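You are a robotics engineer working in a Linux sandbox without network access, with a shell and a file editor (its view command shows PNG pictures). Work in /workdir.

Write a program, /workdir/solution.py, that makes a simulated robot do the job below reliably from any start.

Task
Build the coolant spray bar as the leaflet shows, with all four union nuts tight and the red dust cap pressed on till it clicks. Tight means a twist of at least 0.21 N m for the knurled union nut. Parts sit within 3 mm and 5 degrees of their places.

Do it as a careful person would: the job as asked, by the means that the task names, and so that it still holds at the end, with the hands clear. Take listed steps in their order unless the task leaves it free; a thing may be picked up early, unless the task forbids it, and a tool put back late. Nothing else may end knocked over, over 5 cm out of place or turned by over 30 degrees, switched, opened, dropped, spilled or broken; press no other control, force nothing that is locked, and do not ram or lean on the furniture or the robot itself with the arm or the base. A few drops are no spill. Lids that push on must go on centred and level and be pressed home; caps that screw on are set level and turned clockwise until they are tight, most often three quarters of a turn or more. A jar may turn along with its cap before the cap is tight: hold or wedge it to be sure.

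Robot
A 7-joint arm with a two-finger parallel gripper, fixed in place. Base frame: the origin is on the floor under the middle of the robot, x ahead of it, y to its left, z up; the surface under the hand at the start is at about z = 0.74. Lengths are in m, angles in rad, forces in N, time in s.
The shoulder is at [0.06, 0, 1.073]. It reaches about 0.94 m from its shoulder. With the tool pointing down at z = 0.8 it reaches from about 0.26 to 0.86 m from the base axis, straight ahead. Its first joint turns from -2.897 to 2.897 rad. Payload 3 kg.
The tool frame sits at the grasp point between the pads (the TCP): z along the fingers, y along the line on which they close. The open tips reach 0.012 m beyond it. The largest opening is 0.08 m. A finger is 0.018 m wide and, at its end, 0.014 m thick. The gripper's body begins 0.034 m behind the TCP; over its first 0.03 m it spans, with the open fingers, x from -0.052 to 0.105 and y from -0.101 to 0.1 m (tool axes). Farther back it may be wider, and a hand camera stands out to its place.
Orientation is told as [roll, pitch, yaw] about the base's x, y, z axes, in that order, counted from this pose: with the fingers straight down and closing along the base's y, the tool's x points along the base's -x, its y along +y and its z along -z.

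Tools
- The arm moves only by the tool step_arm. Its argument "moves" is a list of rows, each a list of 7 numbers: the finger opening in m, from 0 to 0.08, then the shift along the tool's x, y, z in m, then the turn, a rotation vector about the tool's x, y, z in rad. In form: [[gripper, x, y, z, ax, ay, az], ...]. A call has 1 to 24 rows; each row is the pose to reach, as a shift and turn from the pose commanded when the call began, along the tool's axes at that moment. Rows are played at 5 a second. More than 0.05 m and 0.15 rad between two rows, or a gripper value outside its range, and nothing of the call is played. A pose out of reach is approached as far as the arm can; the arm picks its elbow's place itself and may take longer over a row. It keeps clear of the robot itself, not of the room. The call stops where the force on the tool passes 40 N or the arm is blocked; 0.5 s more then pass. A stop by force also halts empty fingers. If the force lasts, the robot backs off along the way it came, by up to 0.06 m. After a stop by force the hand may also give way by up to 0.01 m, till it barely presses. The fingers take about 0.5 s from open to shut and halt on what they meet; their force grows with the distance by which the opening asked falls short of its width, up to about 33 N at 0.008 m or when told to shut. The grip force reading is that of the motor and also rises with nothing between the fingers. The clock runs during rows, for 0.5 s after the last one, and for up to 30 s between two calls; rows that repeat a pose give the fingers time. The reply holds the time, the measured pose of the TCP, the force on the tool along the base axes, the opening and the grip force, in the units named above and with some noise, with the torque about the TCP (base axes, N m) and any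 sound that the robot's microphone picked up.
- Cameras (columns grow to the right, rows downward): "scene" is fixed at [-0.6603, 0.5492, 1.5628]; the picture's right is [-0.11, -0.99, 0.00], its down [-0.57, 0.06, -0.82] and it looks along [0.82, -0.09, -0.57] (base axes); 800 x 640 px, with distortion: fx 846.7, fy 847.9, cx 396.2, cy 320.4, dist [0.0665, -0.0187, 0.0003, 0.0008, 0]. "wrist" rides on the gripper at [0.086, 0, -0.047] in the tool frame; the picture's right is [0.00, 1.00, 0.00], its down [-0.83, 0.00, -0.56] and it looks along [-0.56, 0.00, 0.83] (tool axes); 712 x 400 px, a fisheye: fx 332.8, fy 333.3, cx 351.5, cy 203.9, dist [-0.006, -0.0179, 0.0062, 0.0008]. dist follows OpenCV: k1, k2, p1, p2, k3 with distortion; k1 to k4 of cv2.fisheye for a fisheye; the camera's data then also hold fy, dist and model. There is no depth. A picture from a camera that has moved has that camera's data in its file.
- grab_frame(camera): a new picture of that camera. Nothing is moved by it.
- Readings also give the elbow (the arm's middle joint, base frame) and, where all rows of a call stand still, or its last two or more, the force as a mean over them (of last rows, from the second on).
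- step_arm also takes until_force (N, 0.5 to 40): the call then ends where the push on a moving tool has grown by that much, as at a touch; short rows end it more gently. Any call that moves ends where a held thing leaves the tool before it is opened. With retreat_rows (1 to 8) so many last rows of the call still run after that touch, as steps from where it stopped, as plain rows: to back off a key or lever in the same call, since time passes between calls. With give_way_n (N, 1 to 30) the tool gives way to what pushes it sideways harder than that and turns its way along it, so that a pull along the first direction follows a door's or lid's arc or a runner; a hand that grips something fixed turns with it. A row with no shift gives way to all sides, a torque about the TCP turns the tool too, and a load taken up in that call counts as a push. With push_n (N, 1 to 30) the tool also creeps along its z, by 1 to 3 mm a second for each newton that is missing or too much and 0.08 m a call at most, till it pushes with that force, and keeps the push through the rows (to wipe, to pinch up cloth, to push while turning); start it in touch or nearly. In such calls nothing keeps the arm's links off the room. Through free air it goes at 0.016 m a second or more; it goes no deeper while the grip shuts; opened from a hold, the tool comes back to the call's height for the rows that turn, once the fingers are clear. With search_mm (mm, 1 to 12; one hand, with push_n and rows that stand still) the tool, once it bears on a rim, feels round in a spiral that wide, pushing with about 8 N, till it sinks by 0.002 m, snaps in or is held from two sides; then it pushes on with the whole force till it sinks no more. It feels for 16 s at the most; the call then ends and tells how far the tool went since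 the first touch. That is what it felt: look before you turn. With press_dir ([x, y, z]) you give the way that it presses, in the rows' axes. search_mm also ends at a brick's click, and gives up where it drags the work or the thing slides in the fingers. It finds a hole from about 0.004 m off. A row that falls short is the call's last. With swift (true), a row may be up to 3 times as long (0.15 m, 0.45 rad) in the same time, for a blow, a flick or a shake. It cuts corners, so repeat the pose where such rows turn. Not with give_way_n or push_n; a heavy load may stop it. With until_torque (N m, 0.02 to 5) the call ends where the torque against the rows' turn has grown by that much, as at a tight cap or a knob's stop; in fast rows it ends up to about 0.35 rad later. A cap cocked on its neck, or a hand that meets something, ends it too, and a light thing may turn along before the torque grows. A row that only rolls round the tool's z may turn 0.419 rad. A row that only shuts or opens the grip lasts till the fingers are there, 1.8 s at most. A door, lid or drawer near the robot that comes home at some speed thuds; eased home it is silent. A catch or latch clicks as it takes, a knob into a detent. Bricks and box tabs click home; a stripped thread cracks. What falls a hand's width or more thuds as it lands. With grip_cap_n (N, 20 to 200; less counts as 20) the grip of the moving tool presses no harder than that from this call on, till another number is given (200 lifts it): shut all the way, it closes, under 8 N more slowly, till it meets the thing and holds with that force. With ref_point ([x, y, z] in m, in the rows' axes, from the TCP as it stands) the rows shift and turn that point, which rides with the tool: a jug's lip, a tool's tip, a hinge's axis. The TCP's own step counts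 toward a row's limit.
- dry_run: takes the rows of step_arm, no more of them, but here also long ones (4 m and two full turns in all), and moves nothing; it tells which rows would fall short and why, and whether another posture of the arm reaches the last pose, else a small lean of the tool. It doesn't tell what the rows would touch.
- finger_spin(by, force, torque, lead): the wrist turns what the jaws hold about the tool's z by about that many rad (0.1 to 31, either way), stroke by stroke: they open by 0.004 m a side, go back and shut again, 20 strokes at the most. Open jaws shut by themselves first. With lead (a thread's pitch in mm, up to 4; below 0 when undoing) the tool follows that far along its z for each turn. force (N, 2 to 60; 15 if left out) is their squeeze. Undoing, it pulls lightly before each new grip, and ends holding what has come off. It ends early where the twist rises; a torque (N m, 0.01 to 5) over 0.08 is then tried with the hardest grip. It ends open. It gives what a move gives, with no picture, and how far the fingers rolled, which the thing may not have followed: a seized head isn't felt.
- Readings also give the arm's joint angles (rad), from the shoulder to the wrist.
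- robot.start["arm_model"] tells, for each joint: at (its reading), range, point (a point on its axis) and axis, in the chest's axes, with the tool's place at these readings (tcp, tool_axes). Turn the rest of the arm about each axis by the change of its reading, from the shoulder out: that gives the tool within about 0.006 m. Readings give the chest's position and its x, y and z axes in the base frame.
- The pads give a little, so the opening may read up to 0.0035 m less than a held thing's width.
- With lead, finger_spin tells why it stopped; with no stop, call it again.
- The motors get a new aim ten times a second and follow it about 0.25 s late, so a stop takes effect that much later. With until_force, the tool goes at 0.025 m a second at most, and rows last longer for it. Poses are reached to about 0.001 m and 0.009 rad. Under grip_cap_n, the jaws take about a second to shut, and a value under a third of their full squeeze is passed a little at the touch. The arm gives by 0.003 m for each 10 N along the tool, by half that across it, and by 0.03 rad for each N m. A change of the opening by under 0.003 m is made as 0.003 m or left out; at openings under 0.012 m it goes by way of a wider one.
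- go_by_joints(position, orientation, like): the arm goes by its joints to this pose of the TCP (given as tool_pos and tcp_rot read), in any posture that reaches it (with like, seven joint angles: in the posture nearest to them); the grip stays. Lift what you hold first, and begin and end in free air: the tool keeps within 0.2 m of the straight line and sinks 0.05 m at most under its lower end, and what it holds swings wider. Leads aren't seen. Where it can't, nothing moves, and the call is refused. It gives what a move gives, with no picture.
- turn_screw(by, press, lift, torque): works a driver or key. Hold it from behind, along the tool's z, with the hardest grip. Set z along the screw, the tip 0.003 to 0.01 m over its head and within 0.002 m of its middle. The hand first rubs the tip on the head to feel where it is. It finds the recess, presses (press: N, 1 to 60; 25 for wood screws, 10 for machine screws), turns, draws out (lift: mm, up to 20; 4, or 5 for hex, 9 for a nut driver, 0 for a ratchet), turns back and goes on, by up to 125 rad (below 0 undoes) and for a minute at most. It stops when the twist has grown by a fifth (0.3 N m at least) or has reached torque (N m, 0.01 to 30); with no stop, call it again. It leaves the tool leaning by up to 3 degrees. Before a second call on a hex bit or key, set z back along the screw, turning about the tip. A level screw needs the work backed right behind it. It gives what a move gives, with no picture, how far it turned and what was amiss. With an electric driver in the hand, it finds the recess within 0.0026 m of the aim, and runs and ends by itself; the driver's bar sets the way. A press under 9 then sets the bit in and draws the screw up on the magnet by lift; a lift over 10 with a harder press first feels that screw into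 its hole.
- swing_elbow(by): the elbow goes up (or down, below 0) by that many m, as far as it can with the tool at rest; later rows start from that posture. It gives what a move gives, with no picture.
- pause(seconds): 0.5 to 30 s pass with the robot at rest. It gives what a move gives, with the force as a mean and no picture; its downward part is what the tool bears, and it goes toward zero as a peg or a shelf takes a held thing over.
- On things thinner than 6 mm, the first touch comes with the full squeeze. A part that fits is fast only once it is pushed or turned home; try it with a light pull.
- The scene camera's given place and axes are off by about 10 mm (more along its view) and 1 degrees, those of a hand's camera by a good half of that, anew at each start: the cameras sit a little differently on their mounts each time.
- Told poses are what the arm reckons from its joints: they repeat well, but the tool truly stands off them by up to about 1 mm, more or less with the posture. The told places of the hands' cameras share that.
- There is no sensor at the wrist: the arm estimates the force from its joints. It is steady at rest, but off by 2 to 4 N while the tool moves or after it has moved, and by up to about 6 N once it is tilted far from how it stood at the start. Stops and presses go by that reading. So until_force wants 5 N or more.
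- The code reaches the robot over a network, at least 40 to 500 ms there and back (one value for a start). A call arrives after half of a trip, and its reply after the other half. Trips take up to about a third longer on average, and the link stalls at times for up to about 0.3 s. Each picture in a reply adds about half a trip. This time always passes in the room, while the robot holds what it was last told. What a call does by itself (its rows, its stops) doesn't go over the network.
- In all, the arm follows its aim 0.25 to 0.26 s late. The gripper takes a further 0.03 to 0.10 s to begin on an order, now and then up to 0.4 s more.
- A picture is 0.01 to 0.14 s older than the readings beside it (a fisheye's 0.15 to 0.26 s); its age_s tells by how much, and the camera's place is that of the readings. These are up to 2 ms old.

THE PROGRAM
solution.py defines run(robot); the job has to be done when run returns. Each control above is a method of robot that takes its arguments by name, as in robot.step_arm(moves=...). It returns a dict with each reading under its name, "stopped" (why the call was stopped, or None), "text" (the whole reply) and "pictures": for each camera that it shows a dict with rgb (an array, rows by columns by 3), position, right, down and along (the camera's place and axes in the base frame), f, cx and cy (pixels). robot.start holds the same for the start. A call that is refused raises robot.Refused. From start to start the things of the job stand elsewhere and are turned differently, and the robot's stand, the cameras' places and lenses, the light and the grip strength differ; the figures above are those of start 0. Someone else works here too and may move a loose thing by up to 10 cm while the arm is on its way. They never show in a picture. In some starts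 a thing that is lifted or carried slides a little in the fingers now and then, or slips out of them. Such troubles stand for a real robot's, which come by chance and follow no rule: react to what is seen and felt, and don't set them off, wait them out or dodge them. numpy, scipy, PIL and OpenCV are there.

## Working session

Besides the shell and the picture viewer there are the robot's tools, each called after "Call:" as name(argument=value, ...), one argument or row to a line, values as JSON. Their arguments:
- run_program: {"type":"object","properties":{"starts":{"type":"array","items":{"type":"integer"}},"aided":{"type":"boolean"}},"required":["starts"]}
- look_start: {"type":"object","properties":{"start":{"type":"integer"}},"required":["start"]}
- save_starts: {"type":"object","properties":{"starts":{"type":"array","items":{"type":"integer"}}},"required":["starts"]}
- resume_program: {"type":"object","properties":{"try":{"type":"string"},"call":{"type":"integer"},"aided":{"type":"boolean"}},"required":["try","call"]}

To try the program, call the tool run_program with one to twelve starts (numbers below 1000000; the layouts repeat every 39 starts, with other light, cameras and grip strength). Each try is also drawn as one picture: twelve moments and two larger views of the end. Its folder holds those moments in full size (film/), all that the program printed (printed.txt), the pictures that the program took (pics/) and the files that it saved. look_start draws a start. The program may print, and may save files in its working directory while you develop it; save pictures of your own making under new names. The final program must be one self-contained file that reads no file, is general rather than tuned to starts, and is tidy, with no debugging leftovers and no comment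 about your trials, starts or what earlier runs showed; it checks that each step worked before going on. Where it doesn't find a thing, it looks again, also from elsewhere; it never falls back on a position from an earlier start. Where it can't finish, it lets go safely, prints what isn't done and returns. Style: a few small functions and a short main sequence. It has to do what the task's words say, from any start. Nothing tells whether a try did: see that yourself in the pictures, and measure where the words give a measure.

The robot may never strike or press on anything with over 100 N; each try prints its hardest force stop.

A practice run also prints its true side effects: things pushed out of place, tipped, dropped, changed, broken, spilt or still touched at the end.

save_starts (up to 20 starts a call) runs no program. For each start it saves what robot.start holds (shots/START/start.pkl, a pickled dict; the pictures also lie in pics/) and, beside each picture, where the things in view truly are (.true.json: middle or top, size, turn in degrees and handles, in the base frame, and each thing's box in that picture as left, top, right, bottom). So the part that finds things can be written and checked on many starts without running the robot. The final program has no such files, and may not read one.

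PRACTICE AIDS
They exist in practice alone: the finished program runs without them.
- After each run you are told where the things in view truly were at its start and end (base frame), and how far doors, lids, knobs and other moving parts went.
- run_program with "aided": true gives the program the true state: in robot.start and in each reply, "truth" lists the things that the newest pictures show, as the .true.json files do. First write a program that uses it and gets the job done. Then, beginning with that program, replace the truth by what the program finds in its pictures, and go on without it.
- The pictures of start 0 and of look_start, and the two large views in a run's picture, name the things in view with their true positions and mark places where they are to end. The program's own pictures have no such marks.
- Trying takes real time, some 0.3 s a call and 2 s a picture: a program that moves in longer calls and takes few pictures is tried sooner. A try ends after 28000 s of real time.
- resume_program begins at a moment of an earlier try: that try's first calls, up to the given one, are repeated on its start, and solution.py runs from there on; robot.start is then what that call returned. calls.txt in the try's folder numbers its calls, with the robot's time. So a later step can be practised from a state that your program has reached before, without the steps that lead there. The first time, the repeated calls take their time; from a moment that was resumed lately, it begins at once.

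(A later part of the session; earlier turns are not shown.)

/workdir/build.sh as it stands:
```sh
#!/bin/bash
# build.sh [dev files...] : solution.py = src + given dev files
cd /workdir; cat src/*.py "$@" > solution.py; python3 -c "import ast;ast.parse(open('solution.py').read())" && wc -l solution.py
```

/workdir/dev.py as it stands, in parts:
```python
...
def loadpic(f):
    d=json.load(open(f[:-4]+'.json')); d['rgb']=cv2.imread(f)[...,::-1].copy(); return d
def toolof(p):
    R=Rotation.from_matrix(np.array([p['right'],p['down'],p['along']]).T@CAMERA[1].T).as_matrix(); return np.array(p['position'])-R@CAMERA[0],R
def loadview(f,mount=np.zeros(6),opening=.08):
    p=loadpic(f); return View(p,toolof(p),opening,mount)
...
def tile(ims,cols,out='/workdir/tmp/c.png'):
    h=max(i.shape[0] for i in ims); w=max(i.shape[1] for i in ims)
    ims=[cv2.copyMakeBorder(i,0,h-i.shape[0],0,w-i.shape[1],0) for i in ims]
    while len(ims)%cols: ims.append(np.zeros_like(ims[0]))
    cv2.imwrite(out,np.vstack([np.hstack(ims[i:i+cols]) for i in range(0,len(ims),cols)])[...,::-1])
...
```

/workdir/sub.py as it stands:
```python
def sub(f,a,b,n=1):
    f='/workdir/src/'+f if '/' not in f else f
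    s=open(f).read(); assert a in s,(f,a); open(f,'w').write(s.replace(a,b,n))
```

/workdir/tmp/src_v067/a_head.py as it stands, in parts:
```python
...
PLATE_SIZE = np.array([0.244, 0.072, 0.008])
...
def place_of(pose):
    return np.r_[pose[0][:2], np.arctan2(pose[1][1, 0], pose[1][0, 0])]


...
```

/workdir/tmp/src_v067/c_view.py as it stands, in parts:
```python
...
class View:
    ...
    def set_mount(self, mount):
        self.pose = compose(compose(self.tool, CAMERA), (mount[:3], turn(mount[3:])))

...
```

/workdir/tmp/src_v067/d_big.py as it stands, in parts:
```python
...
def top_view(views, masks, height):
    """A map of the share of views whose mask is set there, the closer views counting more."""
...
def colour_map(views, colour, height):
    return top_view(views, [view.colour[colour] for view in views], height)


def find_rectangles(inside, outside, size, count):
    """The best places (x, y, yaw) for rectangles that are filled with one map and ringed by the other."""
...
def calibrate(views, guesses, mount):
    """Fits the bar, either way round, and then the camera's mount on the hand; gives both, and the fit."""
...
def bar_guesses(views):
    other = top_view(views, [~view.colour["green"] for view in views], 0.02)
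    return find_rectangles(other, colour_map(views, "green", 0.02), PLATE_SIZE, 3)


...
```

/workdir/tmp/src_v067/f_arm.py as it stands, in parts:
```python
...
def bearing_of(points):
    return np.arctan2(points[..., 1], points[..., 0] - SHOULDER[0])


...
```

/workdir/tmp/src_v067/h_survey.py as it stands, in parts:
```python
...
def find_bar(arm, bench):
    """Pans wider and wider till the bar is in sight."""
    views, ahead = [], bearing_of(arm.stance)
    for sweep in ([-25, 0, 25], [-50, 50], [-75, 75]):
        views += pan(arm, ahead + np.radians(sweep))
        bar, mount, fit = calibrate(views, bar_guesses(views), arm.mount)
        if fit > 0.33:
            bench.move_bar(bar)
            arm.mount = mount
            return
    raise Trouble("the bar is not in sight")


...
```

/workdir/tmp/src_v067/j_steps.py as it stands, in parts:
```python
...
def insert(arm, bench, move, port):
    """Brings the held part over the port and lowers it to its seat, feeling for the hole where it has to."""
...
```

```bash
cd /workdir && ls runs/067_start138/pics | head -30; sed -n '/^def bar_guesses/,/^def find_leaflet/p' src/d_big.py; sed -n 1,140p src/c_view.py
python3 - <<'EOF'
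from dev import *
F=sorted(glob.glob('runs/067_start138/pics/*_wrist.png'),key=lambda f:int(os.path.basename(f).split('_')[0]))
tile([cv2.imread(f)[...,::-1] for f in F[1:5]],2)
EOF
```

```text
000_scene.json
000_scene.png
000_wrist.json
000_wrist.png
003_wrist.json
003_wrist.png
007_wrist.json
007_wrist.png
010_wrist.json
010_wrist.png
015_wrist.json
015_wrist.png
020_wrist.json
020_wrist.png
025_wrist.json
025_wrist.png
032_wrist.json
032_wrist.png
037_wrist.json
037_wrist.png
041_wrist.json
041_wrist.png
044_wrist.json
044_wrist.png
048_wrist.json
048_wrist.png
054_wrist.json
054_wrist.png
059_wrist.json
059_wrist.png
def bar_guesses(views):
    other = top_view(views, [~view.colour["green"] for view in views], 0.02)
    return find_rectangles(other, colour_map(views, "green", 0.02), PLATE_SIZE, 3)


def find_boards(views):
    dark, green = (colour_map(views, colour, BOARD_SIZE[2]) for colour in ("dark", "green"))
    fits = [fit_flat(views, board_outline, guess) for guess in find_rectangles(dark, green, BOARD_SIZE, 4)]
    return sorted(fits, key=lambda fit: -fit[1])[:2]


def find_leaflet(views):

# ---------------------------------------------------------------- pictures

class View:
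    """A wrist picture, balanced on the green bench, with its camera."""

    def __init__(self, picture, tool, opening, mount):
        self.focal = np.array([picture["f"], picture["fy"]])
        self.centre = np.array([picture["cx"], picture["cy"]])
        self.lens = np.r_[picture["dist"][::-1], 1.0]
        self.tool = tool
        self.set_mount(mount)
        self.read_colours(picture["rgb"].astype(np.float32))
        self.mask_fingers(opening)

    def set_mount(self, mount):
        self.pose = compose(compose(self.tool, CAMERA), (mount[:3], turn(mount[3:])))

    def read_colours(self, rgb):
        green = rgb[..., 1] > 1.1 * np.maximum(rgb[..., 0], rgb[..., 2]) + 3
        bench = np.median(rgb[green], 0) if green.sum() > 2000 else np.array([125, 150, 125])
        self.image = (rgb * np.array([123, 150, 128]) / bench).astype(np.float32)
        red, self.light, blue = np.moveaxis(cv2.GaussianBlur(self.image, (0, 0), 0.9) + 6, 2, 0)
        red, blue = np.log(red / self.light), np.log(blue / self.light)
        grey = (abs(red) < 0.16) & (abs(blue) < 0.2)
        self.colour = {"green": (red < -0.09) & (blue < -0.06),
                       "blue": (blue > 0.2) & (red < -0.1),
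                       "deep blue": (blue > 0.35) & (red < -0.25),
                       "brass": (red > 0.02) & (red < 0.45) & (blue < -0.25),
                       "red": (red > 0.45) & (blue > -0.4)}
        self.colour["plain"] = grey & ~self.colour["green"]
        self.colour["dark"] = self.colour["plain"] & (self.light < 135)
        self.colour["pale"] = self.colour["plain"] & (self.light > 135)
        smooth = np.sqrt(cv2.GaussianBlur(self.image, (0, 0), 0.8) + 6)
        gx, gy = (cv2.Sobel(smooth, -1, *d, scale=1 / 8) for d in ((1, 0), (0, 1)))
        xx, yy, xy = (gx * gx).sum(2), (gy * gy).sum(2), (gx * gy).sum(2)
        self.grain = np.dstack([xx - yy, 2 * xy]) / (xx + yy + 0.04)[..., None]
        self.soft_grain = cv2.GaussianBlur(self.grain, (0, 0), 1.2)

    def mask_fingers(self, opening):
        rows, columns = np.indices(self.light.shape)
        self.clear = np.hypot(columns - self.centre[0], rows - self.centre[1]) < 340
        self.clear[:3], self.clear[-3:] = False, False
        boxes = [(grid(*zip(low, high)) * MM + [0, opening / 2, 0]) * [1, side, 1]
                 for low, high in FINGER for side in (-1, 1)]
        self.clear &= ~self.covered([to_world(self.tool, box) for box in boxes])

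    def covered(self, clouds):
        """The pixels that these clouds of points cover."""
        mask = np.zeros(self.light.shape, np.uint8)
        for points in clouds:
            ahead = points[unit(to_local(self.pose, points))[:, 2] > 0.1]
            if len(ahead):
                cv2.fillConvexPoly(mask, cv2.convexHull(np.int32(self.project(ahead).round())), 1)
        return cv2.dilate(mask, np.ones((5, 5))) > 0

    def without(self, clouds):
        view = copy(self)
        view.clear = self.clear & ~self.covered(clouds)
        return view

    def project(self, points):
        p = to_local(self.pose, points)
        radius = np.hypot(p[..., 0], p[..., 1]) + 1e-12
        angle = np.minimum(np.arctan2(radius, p[..., 2]), 1.5)
        scale = angle * np.polyval(self.lens, angle ** 2) / radius
        return p[..., :2] * scale[..., None] * self.focal + self.centre

    def on_plane(self, pixels, height):
        p = (pixels - self.centre) / self.focal
        angle = radius = np.linalg.norm(p, axis=-1, keepdims=True) + 1e-12
        for _ in range(6):
            angle = radius / np.polyval(self.lens, angle ** 2)
        ray = np.concatenate([p * np.sin(angle) / radius, np.cos(angle)], -1) @ self.pose[1].T
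        return self.pose[0] + ray * (height - self.pose[0][2]) / np.minimum(ray[..., 2:], -1e-3)

    def normals(self, points, tangents):
        pixels = self.project(points)
        along = unit(self.project(points + 1e-4 * tangents) - pixels)
        return pixels, along[..., ::-1] * [-1, 1]


def sample(image, pixels, how=cv2.INTER_LINEAR):
    """The image's values at the pixels, zero outside."""
    table = np.float32(pixels).reshape(len(pixels), -1, 2)
    values = cv2.remap(np.asarray(image, np.float32), table, None, how)
    return values.reshape(pixels.shape[:-1] + image.shape[2:])


def agreement(grain, pixels, normals):
    """1 where the picture has an edge across the normal, 0 where it is plain."""
    x, y = normals[..., 0], normals[..., 1]
    grain = sample(grain, pixels)
    return grain[..., 0] * (x * x - y * y) + grain[..., 1] * 2 * x * y


def nearest_edges(view, pixels, normals, reach):
    """Offsets along the normals to the nearest clear edges, and their weights."""
    steps = np.arange(-reach - 1, reach + 1.1, 0.5)
    lines = pixels[:, None] + normals[:, None] * steps[:, None]
    aside = normals[:, None, ::-1] * [1, -1]
    profile = sum(sample(view.image, lines + k * aside, cv2.INTER_CUBIC) for k in (-1, 0, 1)) / 3
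    slope = np.linalg.norm(profile[:, 2:] - profile[:, :-2], axis=2)
    before, here, after, steps = slope[:, :-2], slope[:, 1:-1], slope[:, 2:], steps[2:-2]
    strength = np.maximum(agreement(view.grain, lines[:, 2:-2], normals[:, None]), 0)
    merit = ((here > before) & (here >= after)) * strength * here ** 0.3
    merit = merit * np.exp(-(steps / reach) ** 2 * 1.5)
    best = np.arange(len(pixels)), merit.argmax(1)
    bend = np.minimum(before[best] - 2 * here[best] + after[best], -1e-6)
    offsets = steps[best[1]] + np.clip(0.25 * (before[best] - after[best]) / bend, -0.5, 0.5)
    return offsets, strength[best] * (merit[best] > 0)


def find_outline(view, outline, pose, reach):
    """The outline's points in sight, with the pixel, normal and weight of each one's edge."""
    points, tangents = outline(to_local(pose, view.pose[0]))
    pixels, normals = view.normals(to_world(pose, points), tangents @ pose[1].T)
    seen = sample(view.clear, pixels) > 0.9 if len(points) else np.zeros(0, bool)
    if not seen.any():
        return points[seen], pixels[seen], normals[seen], np.zeros(0), np.zeros(0)
    points, pixels, normals = points[seen], pixels[seen], normals[seen]
    offsets, weights = nearest_edges(view, pixels, normals, reach)
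    return points, pixels + normals * offsets[:, None], normals, weights, offsets


def edge_hits(views, outline, pose):
    """For each outline point in sight, how well an edge in the picture lies on it (0 to 1)."""
    found = [find_outline(view, outline, pose, 2) for view in views]
    return np.concatenate([weights * np.exp(-(offsets / 1.2) ** 2) for *_, weights, offsets in found])


def align(views, outline, pose_of, start, spread, reaches=(5, 3, 2, 2)):
    """The parameters for pose_of, near start, that lay the outline on the pictures' edges."""
    x, nudges = np.array(start, float), 1e-5 * np.eye(len(start))
    for reach in reaches:
        pose = pose_of(x)
        found = [find_outline(view, outline, pose, reach) for view in views]
        weights = np.concatenate([f[3] for f in found])

        def misses(y):
```

View /workdir/tmp/c.png

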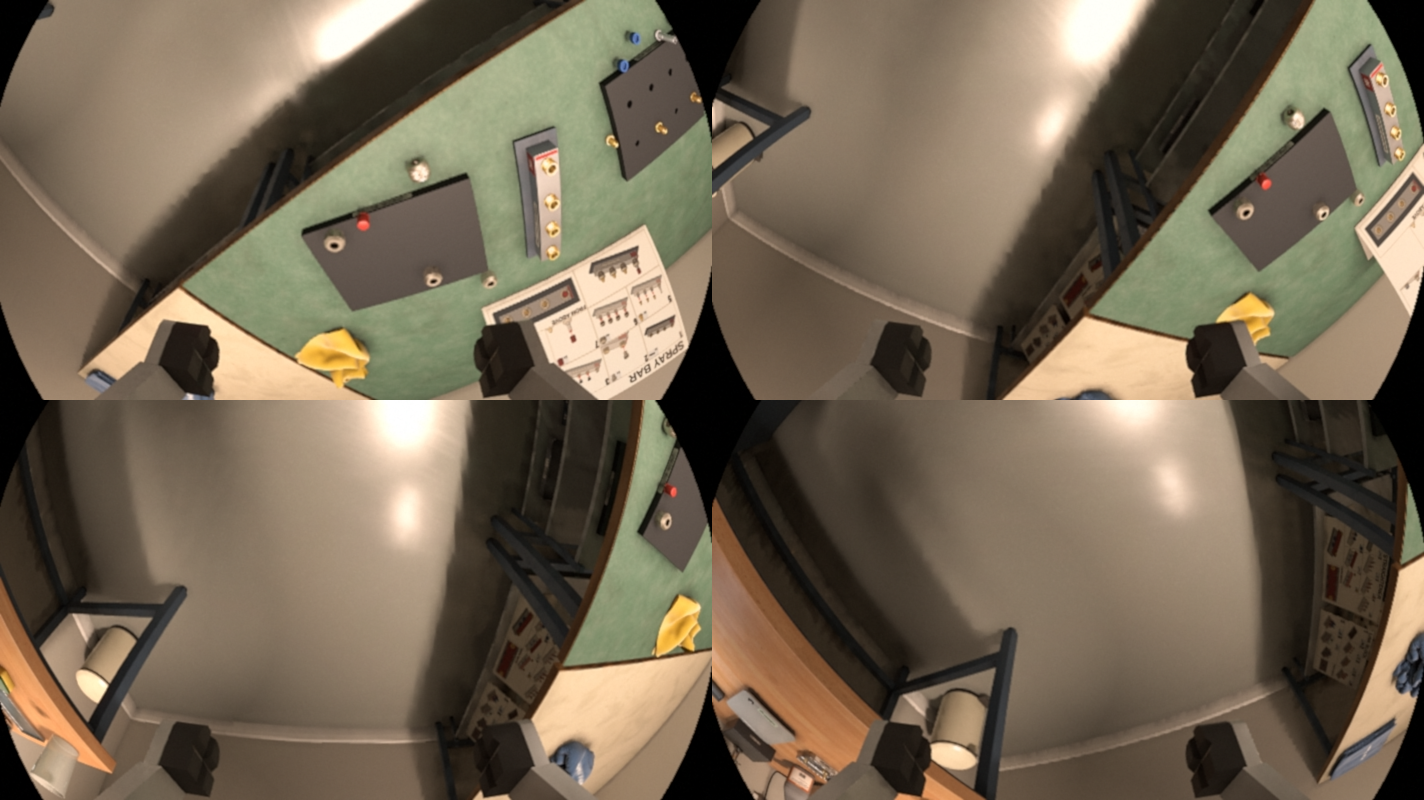

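```bash
cd /workdir && sed -n '1,/^def bar_guesses/p' src/d_big.py; cat > tmp/t40.py <<'EOF'
import sys; sys.path.insert(0,'/workdir')
from dev import *
F=sorted(glob.glob('runs/067_start138/pics/*_wrist.png'),key=lambda f:int(os.path.basename(f).split('_')[0]))[1:]
V=[loadview(f) for f in F[:21]]
print([int(np.degrees(bearing_of(toolof(loadpic(f))[0]))) for f in F])
for a,b in [(0,1),(0,3),(0,5),(0,7),(7,10),(7,12),(7,14)]:
    W=V[a:b]
    for v in W: v.set_mount(np.zeros(6))
    g=bar_guesses(W)
    bar,m,fit=calibrate(W,g,np.zeros(6))
    print(a,b,np.round(g,3).tolist(),place_of(bar),m,fit)
EOF
python3 tmp/t40.py
```

```text
# ---------------------------------------------------------------- the bar, the boards and the leaflet

CELL = 0.004
MAP_CORNER = np.array([-0.3, -1.0])
MAP_SHAPE = (350, 500)
MAP_PLACES = (MAP_CORNER + CELL * grid(*map(np.arange, MAP_SHAPE))).reshape(*MAP_SHAPE, 2)


def map_at(chart, places):
    return sample(chart, ((places - MAP_CORNER) / CELL)[..., ::-1])


def top_view(views, masks, height):
    """A map of the share of views whose mask is set there, the closer views counting more."""
    places = np.dstack([MAP_PLACES, np.broadcast_to(BENCH + height, MAP_SHAPE)])
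    shown, seen = 0, 0
    for view, mask in zip(views, masks):
        pixels = view.project(places)
        weight = sample(view.clear, pixels) / np.square(places - view.pose[0]).sum(2)
        shown, seen = shown + weight * sample(mask, pixels), seen + weight
    return np.float32(shown / (seen + 1e-6))


def colour_map(views, colour, height):
    return top_view(views, [view.colour[colour] for view in views], height)


def find_rectangles(inside, outside, size, count):
    """The best places (x, y, yaw) for rectangles that are filled with one map and ringed by the other."""
    half = int((np.hypot(*size[:2]) / 2 + 0.02) / CELL)
    offsets = CELL * grid(*[np.arange(-half, half + 1)] * 2)
    yaws, scores = np.radians(np.arange(0, 180, 3)), []
    for yaw in yaws:
        beyond = (abs(offsets @ about(2, yaw)[:2, :2]) - size[:2] / 2).max(1).reshape(2 * half + 1, -1)
        masks = beyond < 0, (beyond > 0) & (beyond < 0.02)
        scores.append(sum(cv2.filter2D(image, -1, np.float32(mask / mask.sum()))
                          for image, mask in zip((inside, outside), masks)))
    best, turns, found = np.max(scores, 0), np.argmax(scores, 0), []
    for _ in range(count):
        cell = np.unravel_index(best.argmax(), MAP_SHAPE)
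        found.append([*(MAP_CORNER + CELL * np.array(cell)), yaws[turns[cell]]])
        cv2.circle(best, (int(cell[1]), int(cell[0])), int(max(0.05, 0.8 * size[1]) / CELL), 0, -1)
    return found


def fit_flat(views, outline, guess, reaches=(12, 8, 5, 3, 2, 2)):
    """Fits a thing that rests on the bench; gives its (x, y, yaw) and how well it fits (0 to 1)."""
    place = align(views, outline, lambda x: flat_pose(*x), guess, [0.01, 0.01, 0.1], reaches)
    hits = edge_hits(views, outline, flat_pose(*place))
    return place, hits.sum() / (len(hits) + 20)


def calibrate(views, guesses, mount):
    """Fits the bar, either way round, and then the camera's mount on the hand; gives both, and the fit."""
    def pose_of(x):
        for view in views:
            view.set_mount(x[4:])
        return np.array([x[0], x[1], BENCH + x[3]]), about(2, x[2])

    spread = np.array([0.02, 0.02, 0.1, MM] + [0.004, 0.004, 0.01] + [0.01] * 3)
    fits = [np.r_[x, y, yaw + half_turn, 0, first] for x, y, yaw in guesses for half_turn in (0, np.pi)
            for first in np.unique([mount, np.zeros(6)], axis=0)]
    for freedom, reaches in (([1] * 3 + [1e-3] * 7, (20, 14, 10, 7)), (1, (14, 10, 7, 5, 3, 2, 2))):
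        fits = [align(views, bar_outline, pose_of, x, spread * freedom, reaches) for x in fits]
    merits = [edge_hits(views, bar_outline, pose_of(x)).mean() for x in fits]
    best = fits[np.nanargmax(merits + [-1]) % len(fits)]
    return pose_of(best), best[4:], np.nanmax(merits + [0])


def bar_guesses(views):
[6, -18, -43, -68, 31, 56, -93, -118, -93, -68, -43, -143, -168, -18, -43, -18, 6, 31, -68, -93, 56, 81, 56, 31, 6, 106, 120, -18, -43, -18, 6, 31, -68, -93, 55, 80, 55, 30, 5, 106, 119, -18, 5, -18, -43, -68, 31, 56, -93, -118, -93, -68, -43, -143, -168, -18]
0 1 [[1.096, -0.004, 0.0], [1.048, 0.056, 0.995], [0.712, 0.696, 1.257]] [1.1556 0.0025 0.8525] [ 0.0006  0.0001 -0.0154 -0.0172  0.0053  0.0035] 0.22052718915271363
0 3 [[1.096, -0.004, 0.0], [1.048, 0.056, 0.995], [0.868, 0.46, 2.147]] [ 1.1582  0.0069 -2.3487] [ 0.0004  0.0007 -0.027  -0.0116  0.0057  0.0038] 0.2214523896501511
0 5 [[0.38, 0.936, 0.785], [0.348, 0.636, 0.785], [1.096, -0.004, 0.0]] [ 1.1505 -0.0005  0.796 ] [ 0.0059 -0.001  -0.025  -0.012  -0.0062  0.0089] 0.2062651555584886
0 7 [[0.376, 0.936, 0.785], [1.096, -0.004, 0.0], [0.876, 0.456, 2.199]] [1.1424 0.0026 0.7966] [ 0.0005  0.0003 -0.0207 -0.0091  0.0023  0.0013] 0.21013573950056114
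7 10 [[-0.3, -0.652, 0.681], [-0.3, -0.592, 0.052], [-0.3, -0.532, 0.052]] [-0.3066 -0.5997 -0.1608] [-0.0016  0.0013  0.0085  0.     -0.0041 -0.0087] 0.11161794190611118
7 12 [[1.096, -0.008, 0.0], [1.032, -0.152, 0.681], [1.056, 0.032, 0.733]] [1.1669 0.0689 1.2399] [-0.0019  0.0004 -0.0102  0.0024  0.0102  0.0105] 0.23954652948915045
7 14 [[1.048, 0.056, 0.995], [1.096, -0.008, 0.0], [0.988, 0.44, 0.576]] [0.9681 0.4181 0.7288] [-0.0007  0.0012 -0.0116 -0.0122  0.007   0.0081] 0.21530247949117737
```

```bash
cd /workdir && cat > tmp/t41.py <<'EOF'
import sys; sys.path.insert(0,'/workdir')
from dev import *
F=sorted(glob.glob('runs/067_start138/pics/*_wrist.png'),key=lambda f:int(os.path.basename(f).split('_')[0]))[1:]
V=[loadview(f) for f in F[:7]]
v=V[0]
ims=[np.uint8(np.clip(v.image,0,255)), np.uint8(np.dstack([v.colour["green"]*255, v.colour["green"]*255, v.colour['dark']*255]))]
for W in (V[:3],V):
    o=top_view(W,[~w.colour["green"] for w in W],0.02); g=colour_map(W,"green",0.02)
    im=np.uint8(np.dstack([o,g,0*g])*255)[125:,200:]
    ims.append(cv2.resize(im,None,fx=1.77,fy=1.77))
tile(ims,2)
print(np.round(find_rectangles(o,g,PLATE_SIZE,10),2), PLATE_SIZE)
print(calibrate(V[:3],[[.66,.378,.52]],np.zeros(6))[1:])
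EOF
python3 tmp/t41.py
```

```text
[[ 0.38  0.94  0.79]
 [ 1.1  -0.    0.  ]
 [ 0.88  0.46  2.2 ]
 [ 1.05  0.06  0.99]
 [ 0.43  0.68  2.41]
 [ 0.35  0.64  0.73]
 [ 0.31  0.87  0.79]
 [ 0.17  0.74  0.79]
 [ 0.27  0.83  0.79]
 [ 0.21  0.78  0.79]] [0.244 0.072 0.008]
(array([ 0.002 ,  0.0012,  0.0078,  0.0029, -0.0017,  0.0037]), np.float64(0.5267205427375693))
```

View /workdir/tmp/c.png

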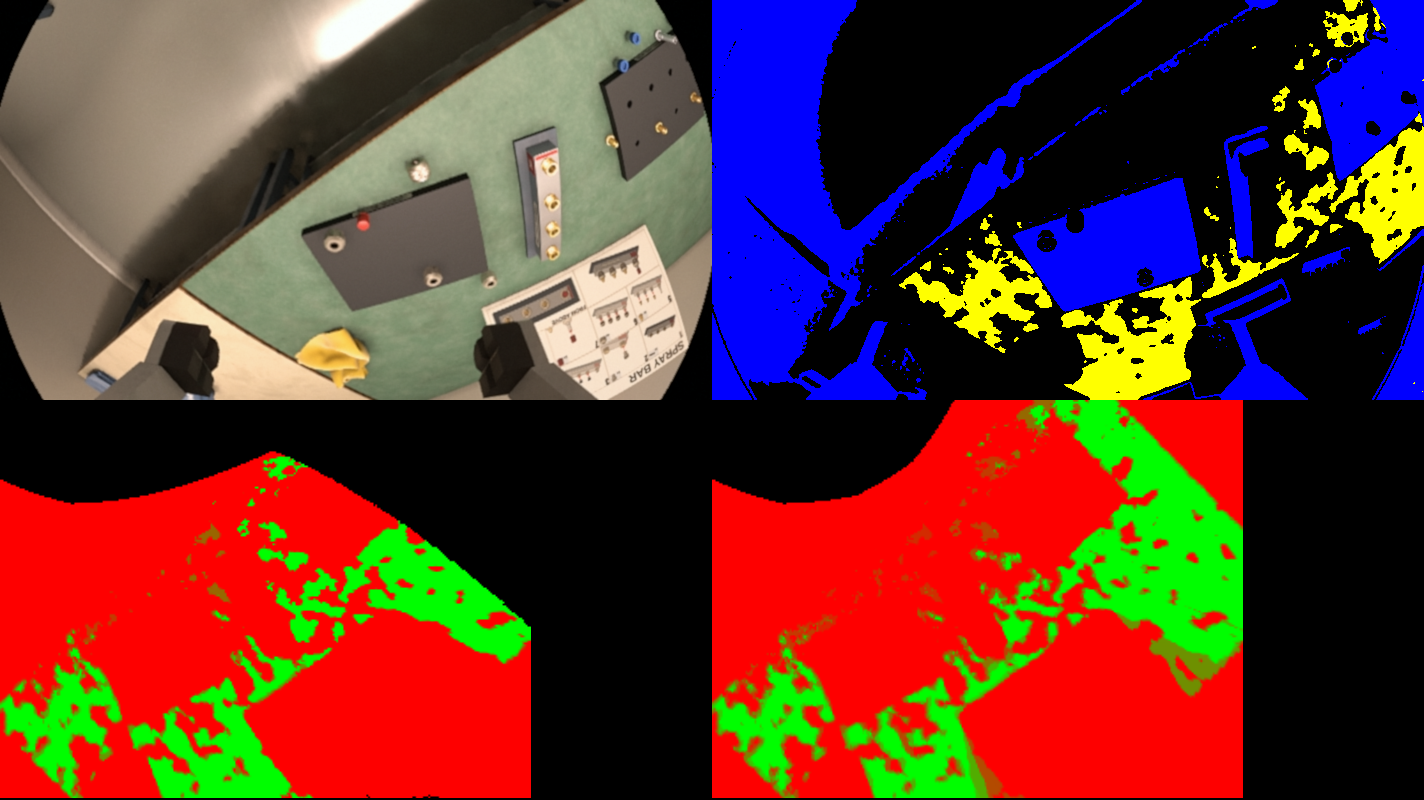

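```bash
cd /workdir && cat > tmp/t42.py <<'EOF'
import sys; sys.path.insert(0,'/workdir')
from dev import *
def old(rgb):
    green = rgb[..., 1] > 1.1 * np.maximum(rgb[..., 0], rgb[..., 2]) + 3
    return (np.median(rgb[green], 0) if green.sum() > 2000 else np.array([125, 150, 125])), green.sum()
def new(rgb):
    r, g, b = np.moveaxis(rgb, 2, 0)
    green = (g > 1.08 * np.sqrt(r * b) + 3) & (g > np.maximum(r, b))
    return (np.median(rgb[green], 0) if green.sum() > 2000 else np.array([125, 150, 125])), green.sum()
seen=set()
for d in sorted(glob.glob('runs/06*')+glob.glob('runs/05*')+glob.glob('runs/04*'))[::-1]:
    s=d.split('start')[1]
    F=sorted(glob.glob(d+'/pics/*_wrist.png'),key=lambda f:int(os.path.basename(f).split('_')[0]))
    if s in seen or len(F)<30: continue
    seen.add(s); rows=[]
    for f in (F[:2]+F[5:7]+F[21:22] if s=='138' else F[6:30:4]):
        rgb=cv2.imread(f)[...,::-1].astype(np.float32); (a,n),(b,m)=old(rgb),new(rgb)
        rows.append([np.log(a[0]/a[1]),np.log(a[2]/a[1]),a[1],n/1e3,np.log(b[0]/b[1]),np.log(b[2]/b[1]),b[1],m/1e3])
    print(s.rjust(4),np.round(np.median(rows,0),2))
EOF
python3 tmp/t42.py
```

```text
 154 [ -0.16  -0.21 125.    76.91  -0.15  -0.21 120.5   99.28]
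 153 [ -0.22  -0.15 144.   104.26  -0.22  -0.16 143.5  110.73]
 152 [ -0.22  -0.18 127.5  102.55  -0.22  -0.18 127.   106.45]
 151 [ -0.2   -0.14 146.    76.31  -0.2   -0.14 143.   103.54]
 138 [ -0.18  -0.18 150.     1.22  -0.07  -0.26 155.    94.84]
 137 [ -0.15  -0.22 149.5   76.83  -0.14  -0.22 146.    95.66]
 136 [ -0.19  -0.15 155.5  101.47  -0.19  -0.15 154.5  107.91]
 135 [ -0.16  -0.25 128.    82.63  -0.15  -0.24 127.   107.35]
 134 [ -0.16  -0.26 139.5   89.65  -0.15  -0.25 137.   112.38]
 133 [ -0.22  -0.16 179.    80.45  -0.22  -0.16 178.5   84.98]
 132 [ -0.24  -0.18 124.5  105.81  -0.24  -0.18 123.5  110.79]
 130 [ -0.21  -0.16 163.5   88.51  -0.21  -0.16 162.    92.68]
 131 [ -0.16  -0.18 157.5   89.99  -0.16  -0.18 155.    97.14]
 129 [ -0.21  -0.15 144.    71.18  -0.21  -0.15 144.    78.55]
 128 [ -0.16  -0.2  184.5   75.73  -0.16  -0.2  184.    82.29]
 127 [ -0.13  -0.22 172.5   49.62  -0.12  -0.22 175.    92.19]
 126 [ -0.16  -0.23 155.    75.9   -0.15  -0.23 152.5   82.76]
 125 [ -0.15  -0.24 152.5   80.51  -0.15  -0.23 150.5   97.88]
 124 [ -0.17  -0.22 145.5  105.98  -0.17  -0.22 144.   118.07]
 123 [ -0.16  -0.22 143.5   84.53  -0.16  -0.22 142.   101.01]
 122 [ -0.15  -0.24 136.5   68.54  -0.14  -0.23 135.    93.92]
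 121 [ -0.16  -0.21 145.    86.9   -0.15  -0.2  140.   112.56]
 120 [ -0.15  -0.24 166.    76.26  -0.15  -0.24 164.    85.02]
 119 [ -0.23  -0.14 151.5   71.46  -0.22  -0.13 149.5   90.94]
 118 [ -0.23  -0.2  138.   115.75  -0.22  -0.2  137.   120.32]
 117 [ -0.22  -0.14 150.5   96.48  -0.21  -0.14 151.   108.79]
 116 [ -0.23  -0.14 130.    74.07  -0.22  -0.14 127.   115.91]
 115 [ -0.16  -0.27 147.    91.15  -0.16  -0.27 143.5  104.71]
 114 [ -0.15  -0.21 142.    69.52  -0.14  -0.21 137.5  100.73]
 113 [ -0.22  -0.15 139.5   91.69  -0.22  -0.15 138.5  104.9 ]
 112 [ -0.19  -0.22 150.5  103.8   -0.18  -0.21 149.   112.03]
 106 [ -0.17  -0.18 130.    91.96  -0.17  -0.17 127.   103.14]
 105 [ -0.17  -0.22 155.   105.54  -0.16  -0.23 152.5  120.97]
 111 [ -0.18  -0.19 127.5  111.39  -0.17  -0.19 125.5  123.05]
 110 [ -0.19  -0.2  124.5  104.99  -0.19  -0.2  122.5  113.48]
 109 [ -0.21  -0.19 155.   103.98  -0.2   -0.18 153.5  110.73]
 108 [ -0.18  -0.15 158.   110.22  -0.17  -0.16 157.5  114.61]
 107 [ -0.21  -0.18 139.5   99.66  -0.21  -0.19 138.   105.05]
 104 [ -0.17  -0.18 165.5   77.32  -0.17  -0.18 165.    82.05]
 103 [ -0.19  -0.2  144.    71.87  -0.19  -0.2  142.    76.98]
 102 [ -0.19  -0.19 157.    76.1   -0.18  -0.19 155.5   79.92]
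 101 [ -0.24  -0.17 147.5   85.01  -0.24  -0.17 145.5   92.86]
 100 [ -0.13  -0.28 145.    27.19  -0.11  -0.28 145.    87.93]
  51 [ -0.24  -0.14 152.    70.85  -0.23  -0.14 152.5   80.99]
  50 [ -0.17  -0.16 172.    75.81  -0.17  -0.15 171.5   80.52]
  49 [ -0.23  -0.14 162.5   86.96  -0.23  -0.14 162.5   95.43]
  47 [ -0.19  -0.17 141.    93.36  -0.19  -0.17 140.    96.34]
  46 [ -0.2   -0.18 141.5  108.34  -0.2   -0.18 140.5  113.85]
  45 [ -0.19  -0.18 164.   111.97  -0.19  -0.18 162.5  117.62]
  44 [ -0.22  -0.2  147.    94.48  -0.22  -0.19 145.   102.28]
  43 [ -0.16  -0.2  147.    87.75  -0.15  -0.2  141.   117.91]
  41 [ -0.21  -0.17 155.    90.14  -0.21  -0.18 154.    94.21]
  40 [ -0.15  -0.26 149.5   78.57  -0.15  -0.25 143.5  114.6 ]
  77 [ -0.14  -0.29 200.5   62.22  -0.13  -0.28 193.5  111.6 ]
  76 [ -0.21  -0.2  137.    98.14  -0.21  -0.2  136.5  102.81]
  74 [ -0.14  -0.26 145.5   65.68  -0.14  -0.26 142.5  100.17]
  73 [ -0.21  -0.2  127.   108.62  -0.21  -0.2  126.5  113.56]
  71 [ -0.19  -0.19 130.   113.92  -0.19  -0.19 128.5  119.16]
  70 [ -0.24  -0.15 140.5   99.91  -0.24  -0.15 139.   111.18]
  69 [ -0.18  -0.2  123.5  109.01  -0.18  -0.19 122.   118.29]
  68 [ -0.23  -0.19 132.5  106.66  -0.23  -0.19 131.5  112.33]
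  67 [ -0.18  -0.19 145.    96.73  -0.17  -0.19 143.   104.31]
  65 [ -0.17  -0.21 158.5   78.15  -0.17  -0.21 157.5   83.7 ]
  58 [ -0.16  -0.25 150.5   92.75  -0.15  -0.25 149.   109.42]
  55 [ -0.18  -0.19 150.5   77.21  -0.18  -0.2  149.    82.39]
   9 [ -0.16  -0.19 164.5   78.23  -0.16  -0.19 162.    85.99]
   7 [ -0.15  -0.2  146.5   95.85  -0.15  -0.2  144.   115.17]
   6 [ -0.2   -0.18 133.   108.96  -0.2   -0.19 132.5  116.59]
  27 [ -0.18  -0.23 152.   117.75  -0.18  -0.23 150.5  125.02]
  24 [ -0.17  -0.21 160.    74.96  -0.17  -0.22 157.5   81.52]
  23 [ -0.22  -0.19 136.5   80.77  -0.22  -0.19 135.    87.87]
  22 [ -0.23  -0.14 155.5   73.78  -0.22  -0.13 153.5   88.07]
  21 [ -0.2   -0.18 169.    90.52  -0.2   -0.18 168.5   93.88]
   2 [ -0.17  -0.19 150.    81.57  -0.16  -0.19 149.    90.11]
  19 [ -0.19  -0.19 134.   104.76  -0.18  -0.19 133.   109.96]
  12 [ -0.16  -0.2  154.    67.58  -0.16  -0.19 152.    73.46]
   1 [ -0.19  -0.23 125.5  101.9   -0.19  -0.23 123.5  109.59]
  36 [ -0.17  -0.2  150.5   95.96  -0.17  -0.19 146.5  104.15]
  33 [ -0.18  -0.21 131.5  104.82  -0.18  -0.22 130.   115.34]
   3 [ -0.21  -0.15 131.5   72.61  -0.21  -0.14 129.5   82.3 ]
  26 [ -0.17  -0.2  118.    78.41  -0.17  -0.2  117.    85.18]
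  20 [ -0.2   -0.18 170.    94.36  -0.2   -0.17 168.   101.39]
  18 [ -0.19  -0.19 132.5   94.81  -0.19  -0.2  131.5   99.33]
  17 [ -0.19  -0.17 123.   108.19  -0.2   -0.17 122.5  114.04]
  16 [ -0.21  -0.21 141.5  106.56  -0.21  -0.21 141.   110.66]
  14 [ -0.16  -0.22 129.    80.77  -0.16  -0.22 128.    96.72]
  13 [ -0.2   -0.19 154.5   88.87  -0.2   -0.19 153.5   92.3 ]
  11 [ -0.18  -0.2  170.    80.77  -0.18  -0.2  169.    87.56]
   0 [ -0.2   -0.16 145.   107.03  -0.19  -0.16 144.   111.68]
   8 [ -0.16  -0.23 138.    78.84  -0.15  -0.22 137.5   99.09]
   5 [ -0.16  -0.2  164.5   86.8   -0.17  -0.2  162.5   92.86]
   4 [ -0.18  -0.23 135.    99.12  -0.17  -0.23 135.   111.09]
  25 [ -0.14  -0.24 153.    62.45  -0.14  -0.24 153.5   74.81]
  15 [ -0.19  -0.19 128.5  106.67  -0.19  -0.2  127.5  111.48]
  10 [ -0.21  -0.19 150.5   93.06  -0.21  -0.19 149.    98.8 ]
```

```bash
cd /workdir && python3 - <<'EOF'
from sub import sub
sub('c_view.py','''        green = rgb[..., 1] > 1.1 * np.maximum(rgb[..., 0], rgb[..., 2]) + 3
        bench = np.median(rgb[green], 0) if green.sum() > 2000 else np.array([125, 150, 125])
''','''        red, green, blue = np.moveaxis(rgb, 2, 0)
        greenish = (green > 1.08 * np.sqrt(red * blue) + 3) & (green > 0.96 * np.maximum(red, blue))
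        bench = np.median(rgb[greenish], 0) if greenish.sum() > 2000 else np.array([125, 150, 125])
''')
sub('h_survey.py','''    views, ahead = [], bearing_of(arm.stance)
''','''    views, ahead = [], bearing_of((bench.bar or arm.kinematics.tool)[0])
''')
EOF
cat > tmp/t43.py <<'EOF'
import sys; sys.path.insert(0,'/workdir')
from dev import *
def old(rgb):
    green = rgb[..., 1] > 1.1 * np.maximum(rgb[..., 0], rgb[..., 2]) + 3
    return (np.median(rgb[green], 0) if green.sum() > 2000 else np.array([125, 150, 125])), green.sum()
def new(rgb):
    r, g, b = np.moveaxis(rgb, 2, 0)
    green = (g > 1.08 * np.sqrt(r * b) + 3) & (g > 0.96*np.maximum(r, b))
    return (np.median(rgb[green], 0) if green.sum() > 2000 else np.array([125, 150, 125])), green.sum()
for d in sorted(glob.glob('runs/067*'))+['runs/051_start100','runs/055_start127']:
    F=sorted(glob.glob(d+'/pics/*_wrist.png'),key=lambda f:int(os.path.basename(f).split('_')[0]))
    rows=[]
    for f in F[::2]:
        rgb=cv2.imread(f)[...,::-1].astype(np.float32); (a,n),(b,m)=old(rgb),new(rgb)
        rows.append([np.log(a[0]/a[1]),np.log(b[0]/b[1]),np.log(a[2]/a[1]),np.log(b[2]/b[1]),np.log(b[1]/a[1]),m/1e3])
    rows=np.array(rows); print(d[-3:],len(rows),'min',np.round(rows.min(0),2),'max',np.round(rows.max(0),2))
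EOF
python3 tmp/t43.py & python3 tmp/t40.py | cut -c1-220 | head -5; wait
cat > tmp/t44.py <<'EOF'
import sys; sys.path.insert(0,'/workdir')
from dev import *
F=sorted(glob.glob('runs/067_start138/pics/*_wrist.png'),key=lambda f:int(os.path.basename(f).split('_')[0]))[1:]
ims=[]
for f in (F[0],F[4]):
    v=loadview(f); im=np.zeros(v.image.shape,np.uint8)
    for k,c in dict(green=(0,120,0),dark=(70,70,70),pale=(220,220,220),blue=(0,0,255),brass=(255,200,0),red=(255,0,0)).items(): im[v.colour[k]]=c
    ims+=[np.uint8(np.clip(v.image,0,255)),im]
tile(ims,2)
EOF
python3 tmp/t44.py
```

```text
130 105 min [-0.24 -0.24 -0.18 -0.19 -0.14 49.88] max [ -0.19  -0.17  -0.15  -0.15   0.   191.28]
132 84 min [-0.26 -0.26 -0.2  -0.2  -0.05 70.33] max [ -0.22  -0.21  -0.16  -0.16   0.   176.52]
133 55 min [-0.25 -0.25 -0.18 -0.18 -0.04 54.03] max [ -0.2   -0.19  -0.15  -0.15   0.   165.82]
134 62 min [-0.18 -0.18 -0.27 -0.27 -0.27 64.55] max [ -0.15  -0.12  -0.24  -0.24   0.   170.82]
135 67 min [-0.17 -0.17 -0.26 -0.26 -0.31 31.98] max [ -0.14  -0.11  -0.24  -0.21   0.01 169.03]
136 115 min [-0.22 -0.22 -0.17 -0.18 -0.19 37.99] max [ -0.17  -0.16  -0.14  -0.14   0.01 174.4 ]
137 52 min [-0.17 -0.17 -0.24 -0.25 -0.27 56.79] max [ -0.14  -0.13  -0.22  -0.21   0.02 177.24]
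138 29 min [-0.18 -0.18 -0.18 -0.27 -0.07  0.22] max [ -0.18  -0.06  -0.18  -0.18   0.13 101.16]
151 79 min [-0.22 -0.22 -0.16 -0.16 -0.08 25.28] max [ -0.18  -0.16  -0.13  -0.12   0.03 182.22]
152 57 min [-0.25 -0.25 -0.2  -0.2  -0.24 60.78] max [ -0.2   -0.19  -0.17  -0.17   0.   177.31]
153 64 min [-0.25 -0.25 -0.18 -0.18 -0.1  67.87] max [ -0.2   -0.2   -0.14  -0.15   0.01 170.9 ]
154 68 min [-0.17 -0.17 -0.23 -0.23 -0.27 56.66] max [ -0.14  -0.13  -0.2   -0.19   0.03 166.24]
100 71 min [-0.14 -0.14 -0.3  -0.3  -0.26 52.41] max [ -0.12  -0.09  -0.27  -0.26   0.08 176.62]
127 114 min [-0.15 -0.15 -0.25 -0.24 -0.36 32.31] max [ -0.12  -0.1   -0.22  -0.21   0.04 177.96]
[6, -18, -43, -68, 31, 56, -93, -118, -93, -68, -43, -143, -168, -18, -43, -18, 6, 31, -68, -93, 56, 81, 56, 31, 6, 106, 120, -18, -43, -18, 6, 31, -68, -93, 55, 80, 55, 30, 5, 106, 119, -18, 5, -18, -43, -68, 31, 56, -9
0 1 [[0.656, 0.372, 0.524], [0.708, 0.4, 0.524], [0.604, 0.34, 0.524]] [0.6595 0.3767 0.517 ] [ 0.0002 -0.0006  0.006   0.0041  0.0007  0.0004] 0.530593315560173
0 3 [[0.656, 0.372, 0.524], [0.708, 0.4, 0.524], [0.604, 0.34, 0.524]] [0.6634 0.3778 0.5135] [ 0.002   0.0011  0.0078  0.0028 -0.0015  0.0038] 0.5267818802883273
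0 5 [[0.656, 0.372, 0.524], [0.708, 0.4, 0.524], [0.6, 0.34, 0.524]] [0.6626 0.3765 0.5144] [ 0.0017  0.0007  0.0078  0.0029 -0.0023  0.0033] 0.5236950389692746
0 7 [[0.656, 0.372, 0.524], [0.708, 0.4, 0.524], [0.604, 0.344, 0.524]] [0.6636 0.3756 0.5123] [ 0.0019  0.0024  0.0071  0.0057 -0.0053  0.0038] 0.5288086759744011
```

View /workdir/tmp/c.png

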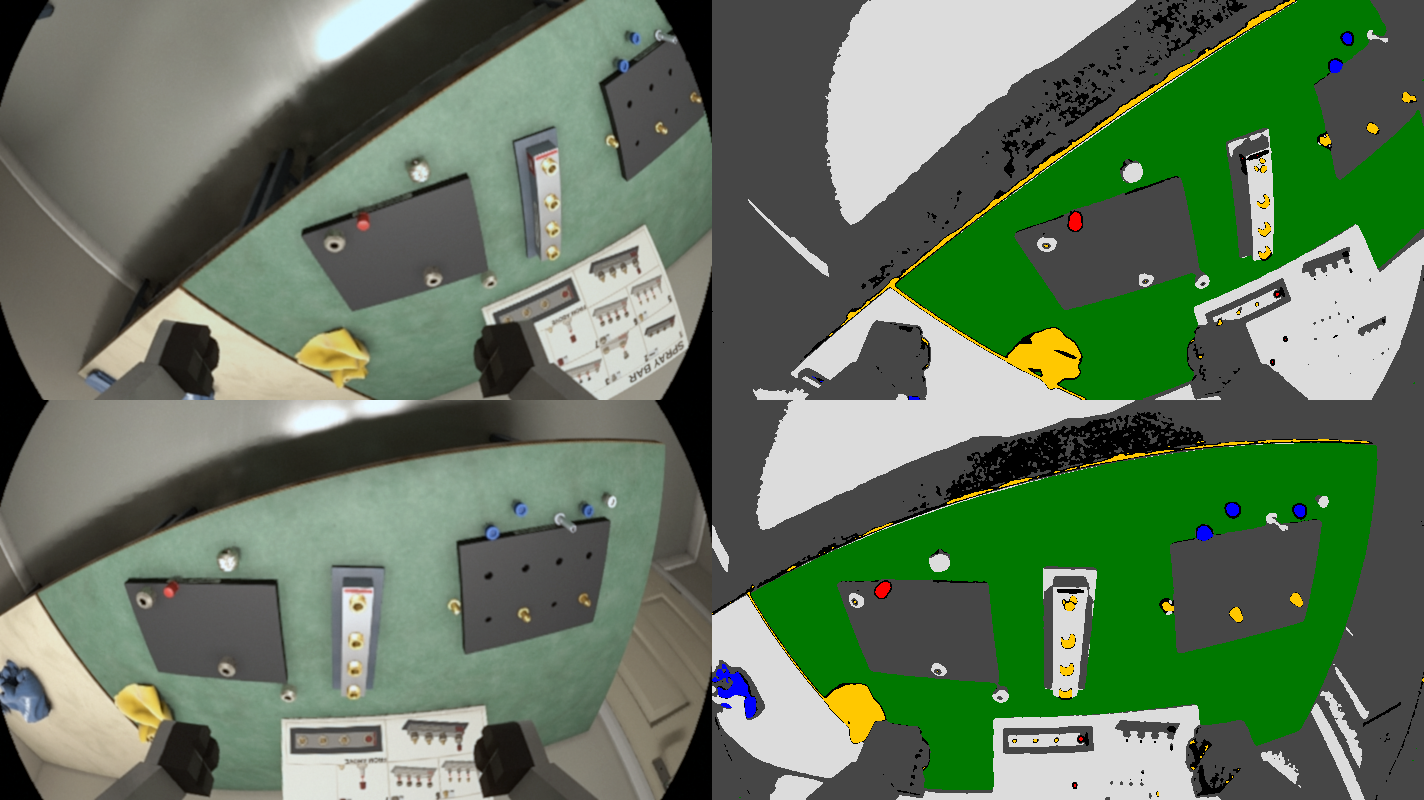

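```bash
cd /workdir && python3 - <<'EOF'
from sub import sub
sub('c_view.py','''        red, green, blue = np.moveaxis(rgb, 2, 0)
        greenish = (green > 1.08 * np.sqrt(red * blue) + 3) & (green > 0.96 * np.maximum(red, blue))
        bench = np.median(rgb[greenish], 0) if greenish.sum() > 2000 else np.array([125, 150, 125])
        self.image = (rgb * np.array([123, 150, 128]) / bench).astype(np.float32)
''','''        self.image = np.float32(rgb * BENCH_COLOUR / bench_colour(rgb))
''')
sub('c_view.py','''class View:
''','''BENCH_COLOUR = np.array([123, 150, 128])


def bench_colour(rgb):
    """The bench's colour in this picture: roughly under any warm or cool cast, then closely with the cast removed."""
    def median_of(mask):
        return np.median(rgb[mask], 0) if mask.sum() > 2000 else np.array([125, 150, 125])

    red, green, blue = np.moveaxis(rgb, 2, 0)
    cast = median_of((green > 1.08 * np.sqrt(red * blue) + 3) & (green > 0.96 * np.maximum(red, blue))) / BENCH_COLOUR
    return median_of(green > 1.12 * cast[1] * np.maximum(red / cast[0], blue / cast[2]) + 3)


class View:
''')
EOF
sed -i 's/(a,n),(b,m)=old(rgb),new(rgb)/(a,n),(b,m)=old(rgb),(bench_colour(rgb),0)/; s/np.round(rows.max(0),2))/np.round(rows.max(0),2), np.round(np.percentile(rows[:,4],[5,50,95]),2))/' tmp/t43.py
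python3 tmp/t43.py & python3 tmp/t40.py | cut -c1-220 | head -5 | tail -4; wait
```

```text
0 1 [[0.656, 0.372, 0.524], [0.708, 0.4, 0.524], [0.604, 0.34, 0.524]] [0.6596 0.3767 0.5171] [ 0.0002 -0.0006  0.0061  0.0038  0.0008  0.0004] 0.5313579790047381
0 3 [[0.656, 0.372, 0.524], [0.708, 0.4, 0.524], [0.604, 0.34, 0.524]] [0.6635 0.3779 0.5137] [ 0.002   0.0011  0.0078  0.0027 -0.0014  0.0039] 0.5254068781658773
0 5 [[0.656, 0.372, 0.524], [0.708, 0.4, 0.524], [0.604, 0.344, 0.524]] [0.6626 0.3766 0.5144] [ 0.0017  0.0007  0.0078  0.0029 -0.0023  0.0033] 0.5243799566194695
0 7 [[0.656, 0.372, 0.524], [0.708, 0.4, 0.524], [0.604, 0.344, 0.524]] [0.6635 0.3755 0.5123] [ 0.0019  0.0023  0.0071  0.0056 -0.0053  0.0038] 0.5299144416037219
130 105 min [-0.24 -0.24 -0.18 -0.19 -0.03  0.  ] max [-0.19 -0.2  -0.15 -0.15  0.06  0.  ] [-0.01  0.    0.04]
132 84 min [-0.26 -0.27 -0.2  -0.2  -0.03  0.  ] max [-0.22 -0.22 -0.16 -0.17  0.08  0.  ] [-0.02  0.02  0.06]
133 55 min [-0.25 -0.25 -0.18 -0.18 -0.07  0.  ] max [-0.2  -0.2  -0.15 -0.15  0.09  0.  ] [-0.01  0.01  0.03]
134 62 min [-0.18 -0.18 -0.27 -0.27 -0.13  0.  ] max [-0.15 -0.14 -0.24 -0.25  0.01  0.  ] [-0.05 -0.01  0.  ]
135 67 min [-0.17 -0.18 -0.26 -0.27 -0.14  0.  ] max [-0.14 -0.12 -0.24 -0.23  0.01  0.  ] [-0.1  -0.01  0.  ]
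136 115 min [-0.22 -0.22 -0.17 -0.18 -0.04  0.  ] max [-0.17 -0.17 -0.14 -0.14  0.08  0.  ] [-0.01  0.    0.03]
137 52 min [-0.17 -0.18 -0.24 -0.25 -0.13  0.  ] max [-0.14 -0.13 -0.22 -0.21  0.01  0.  ] [-0.08 -0.02  0.  ]
138 29 min [-0.18 -0.18 -0.18 -0.27 -0.07  0.  ] max [-0.18 -0.06 -0.18 -0.18  0.13  0.  ] [-0.05  0.    0.08]
151 79 min [-0.22 -0.22 -0.16 -0.16 -0.03  0.  ] max [-0.18 -0.18 -0.13 -0.12  0.03  0.  ] [-0.01  0.    0.02]
152 57 min [-0.25 -0.25 -0.2  -0.2  -0.06  0.  ] max [-0.2  -0.21 -0.17 -0.17  0.19  0.  ] [-0.02  0.02  0.09]
153 64 min [-0.25 -0.25 -0.18 -0.19 -0.02  0.  ] max [-0.2  -0.21 -0.14 -0.14  0.07  0.  ] [-0.01  0.01  0.03]
154 68 min [-0.17 -0.18 -0.23 -0.23 -0.13  0.  ] max [-0.14 -0.14 -0.2  -0.2   0.    0.  ] [-0.06 -0.02  0.  ]
100 71 min [-0.14 -0.15 -0.3  -0.3  -0.23  0.  ] max [-0.12 -0.09 -0.27 -0.26  0.07  0.  ] [-0.16 -0.02  0.05]
127 114 min [-0.15 -0.15 -0.25 -0.25 -0.32  0.  ] max [-0.12 -0.1  -0.22 -0.21  0.04  0.  ] [-0.12 -0.02  0.03]
```

```bash
cd /workdir && ./build.sh && awk 'length>120' solution.py | wc -l && cp solution.py tmp/solution_v068.py && rm -rf tmp/src_v068 && cp -r src tmp/src_v068 && diff tmp/solution_v067.py solution.py
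```

```text
1728 solution.py
0
179a180,192
> BENCH_COLOUR = np.array([123, 150, 128])
> 
> 
> def bench_colour(rgb):
>     """The bench's colour in this picture: roughly under any warm or cool cast, then closely with the cast removed."""
>     def median_of(mask):
>         return np.median(rgb[mask], 0) if mask.sum() > 2000 else np.array([125, 150, 125])
> 
>     red, green, blue = np.moveaxis(rgb, 2, 0)
>     cast = median_of((green > 1.08 * np.sqrt(red * blue) + 3) & (green > 0.96 * np.maximum(red, blue))) / BENCH_COLOUR
>     return median_of(green > 1.12 * cast[1] * np.maximum(red / cast[0], blue / cast[2]) + 3)
> 
> 
196,198c209
<         green = rgb[..., 1] > 1.1 * np.maximum(rgb[..., 0], rgb[..., 2]) + 3
<         bench = np.median(rgb[green], 0) if green.sum() > 2000 else np.array([125, 150, 125])
<         self.image = (rgb * np.array([123, 150, 128]) / bench).astype(np.float32)
---
>         self.image = np.float32(rgb * BENCH_COLOUR / bench_colour(rgb))
939c950
<     views, ahead = [], bearing_of(arm.stance)
---
>     views, ahead = [], bearing_of((bench.bar or arm.kinematics.tool)[0])
```

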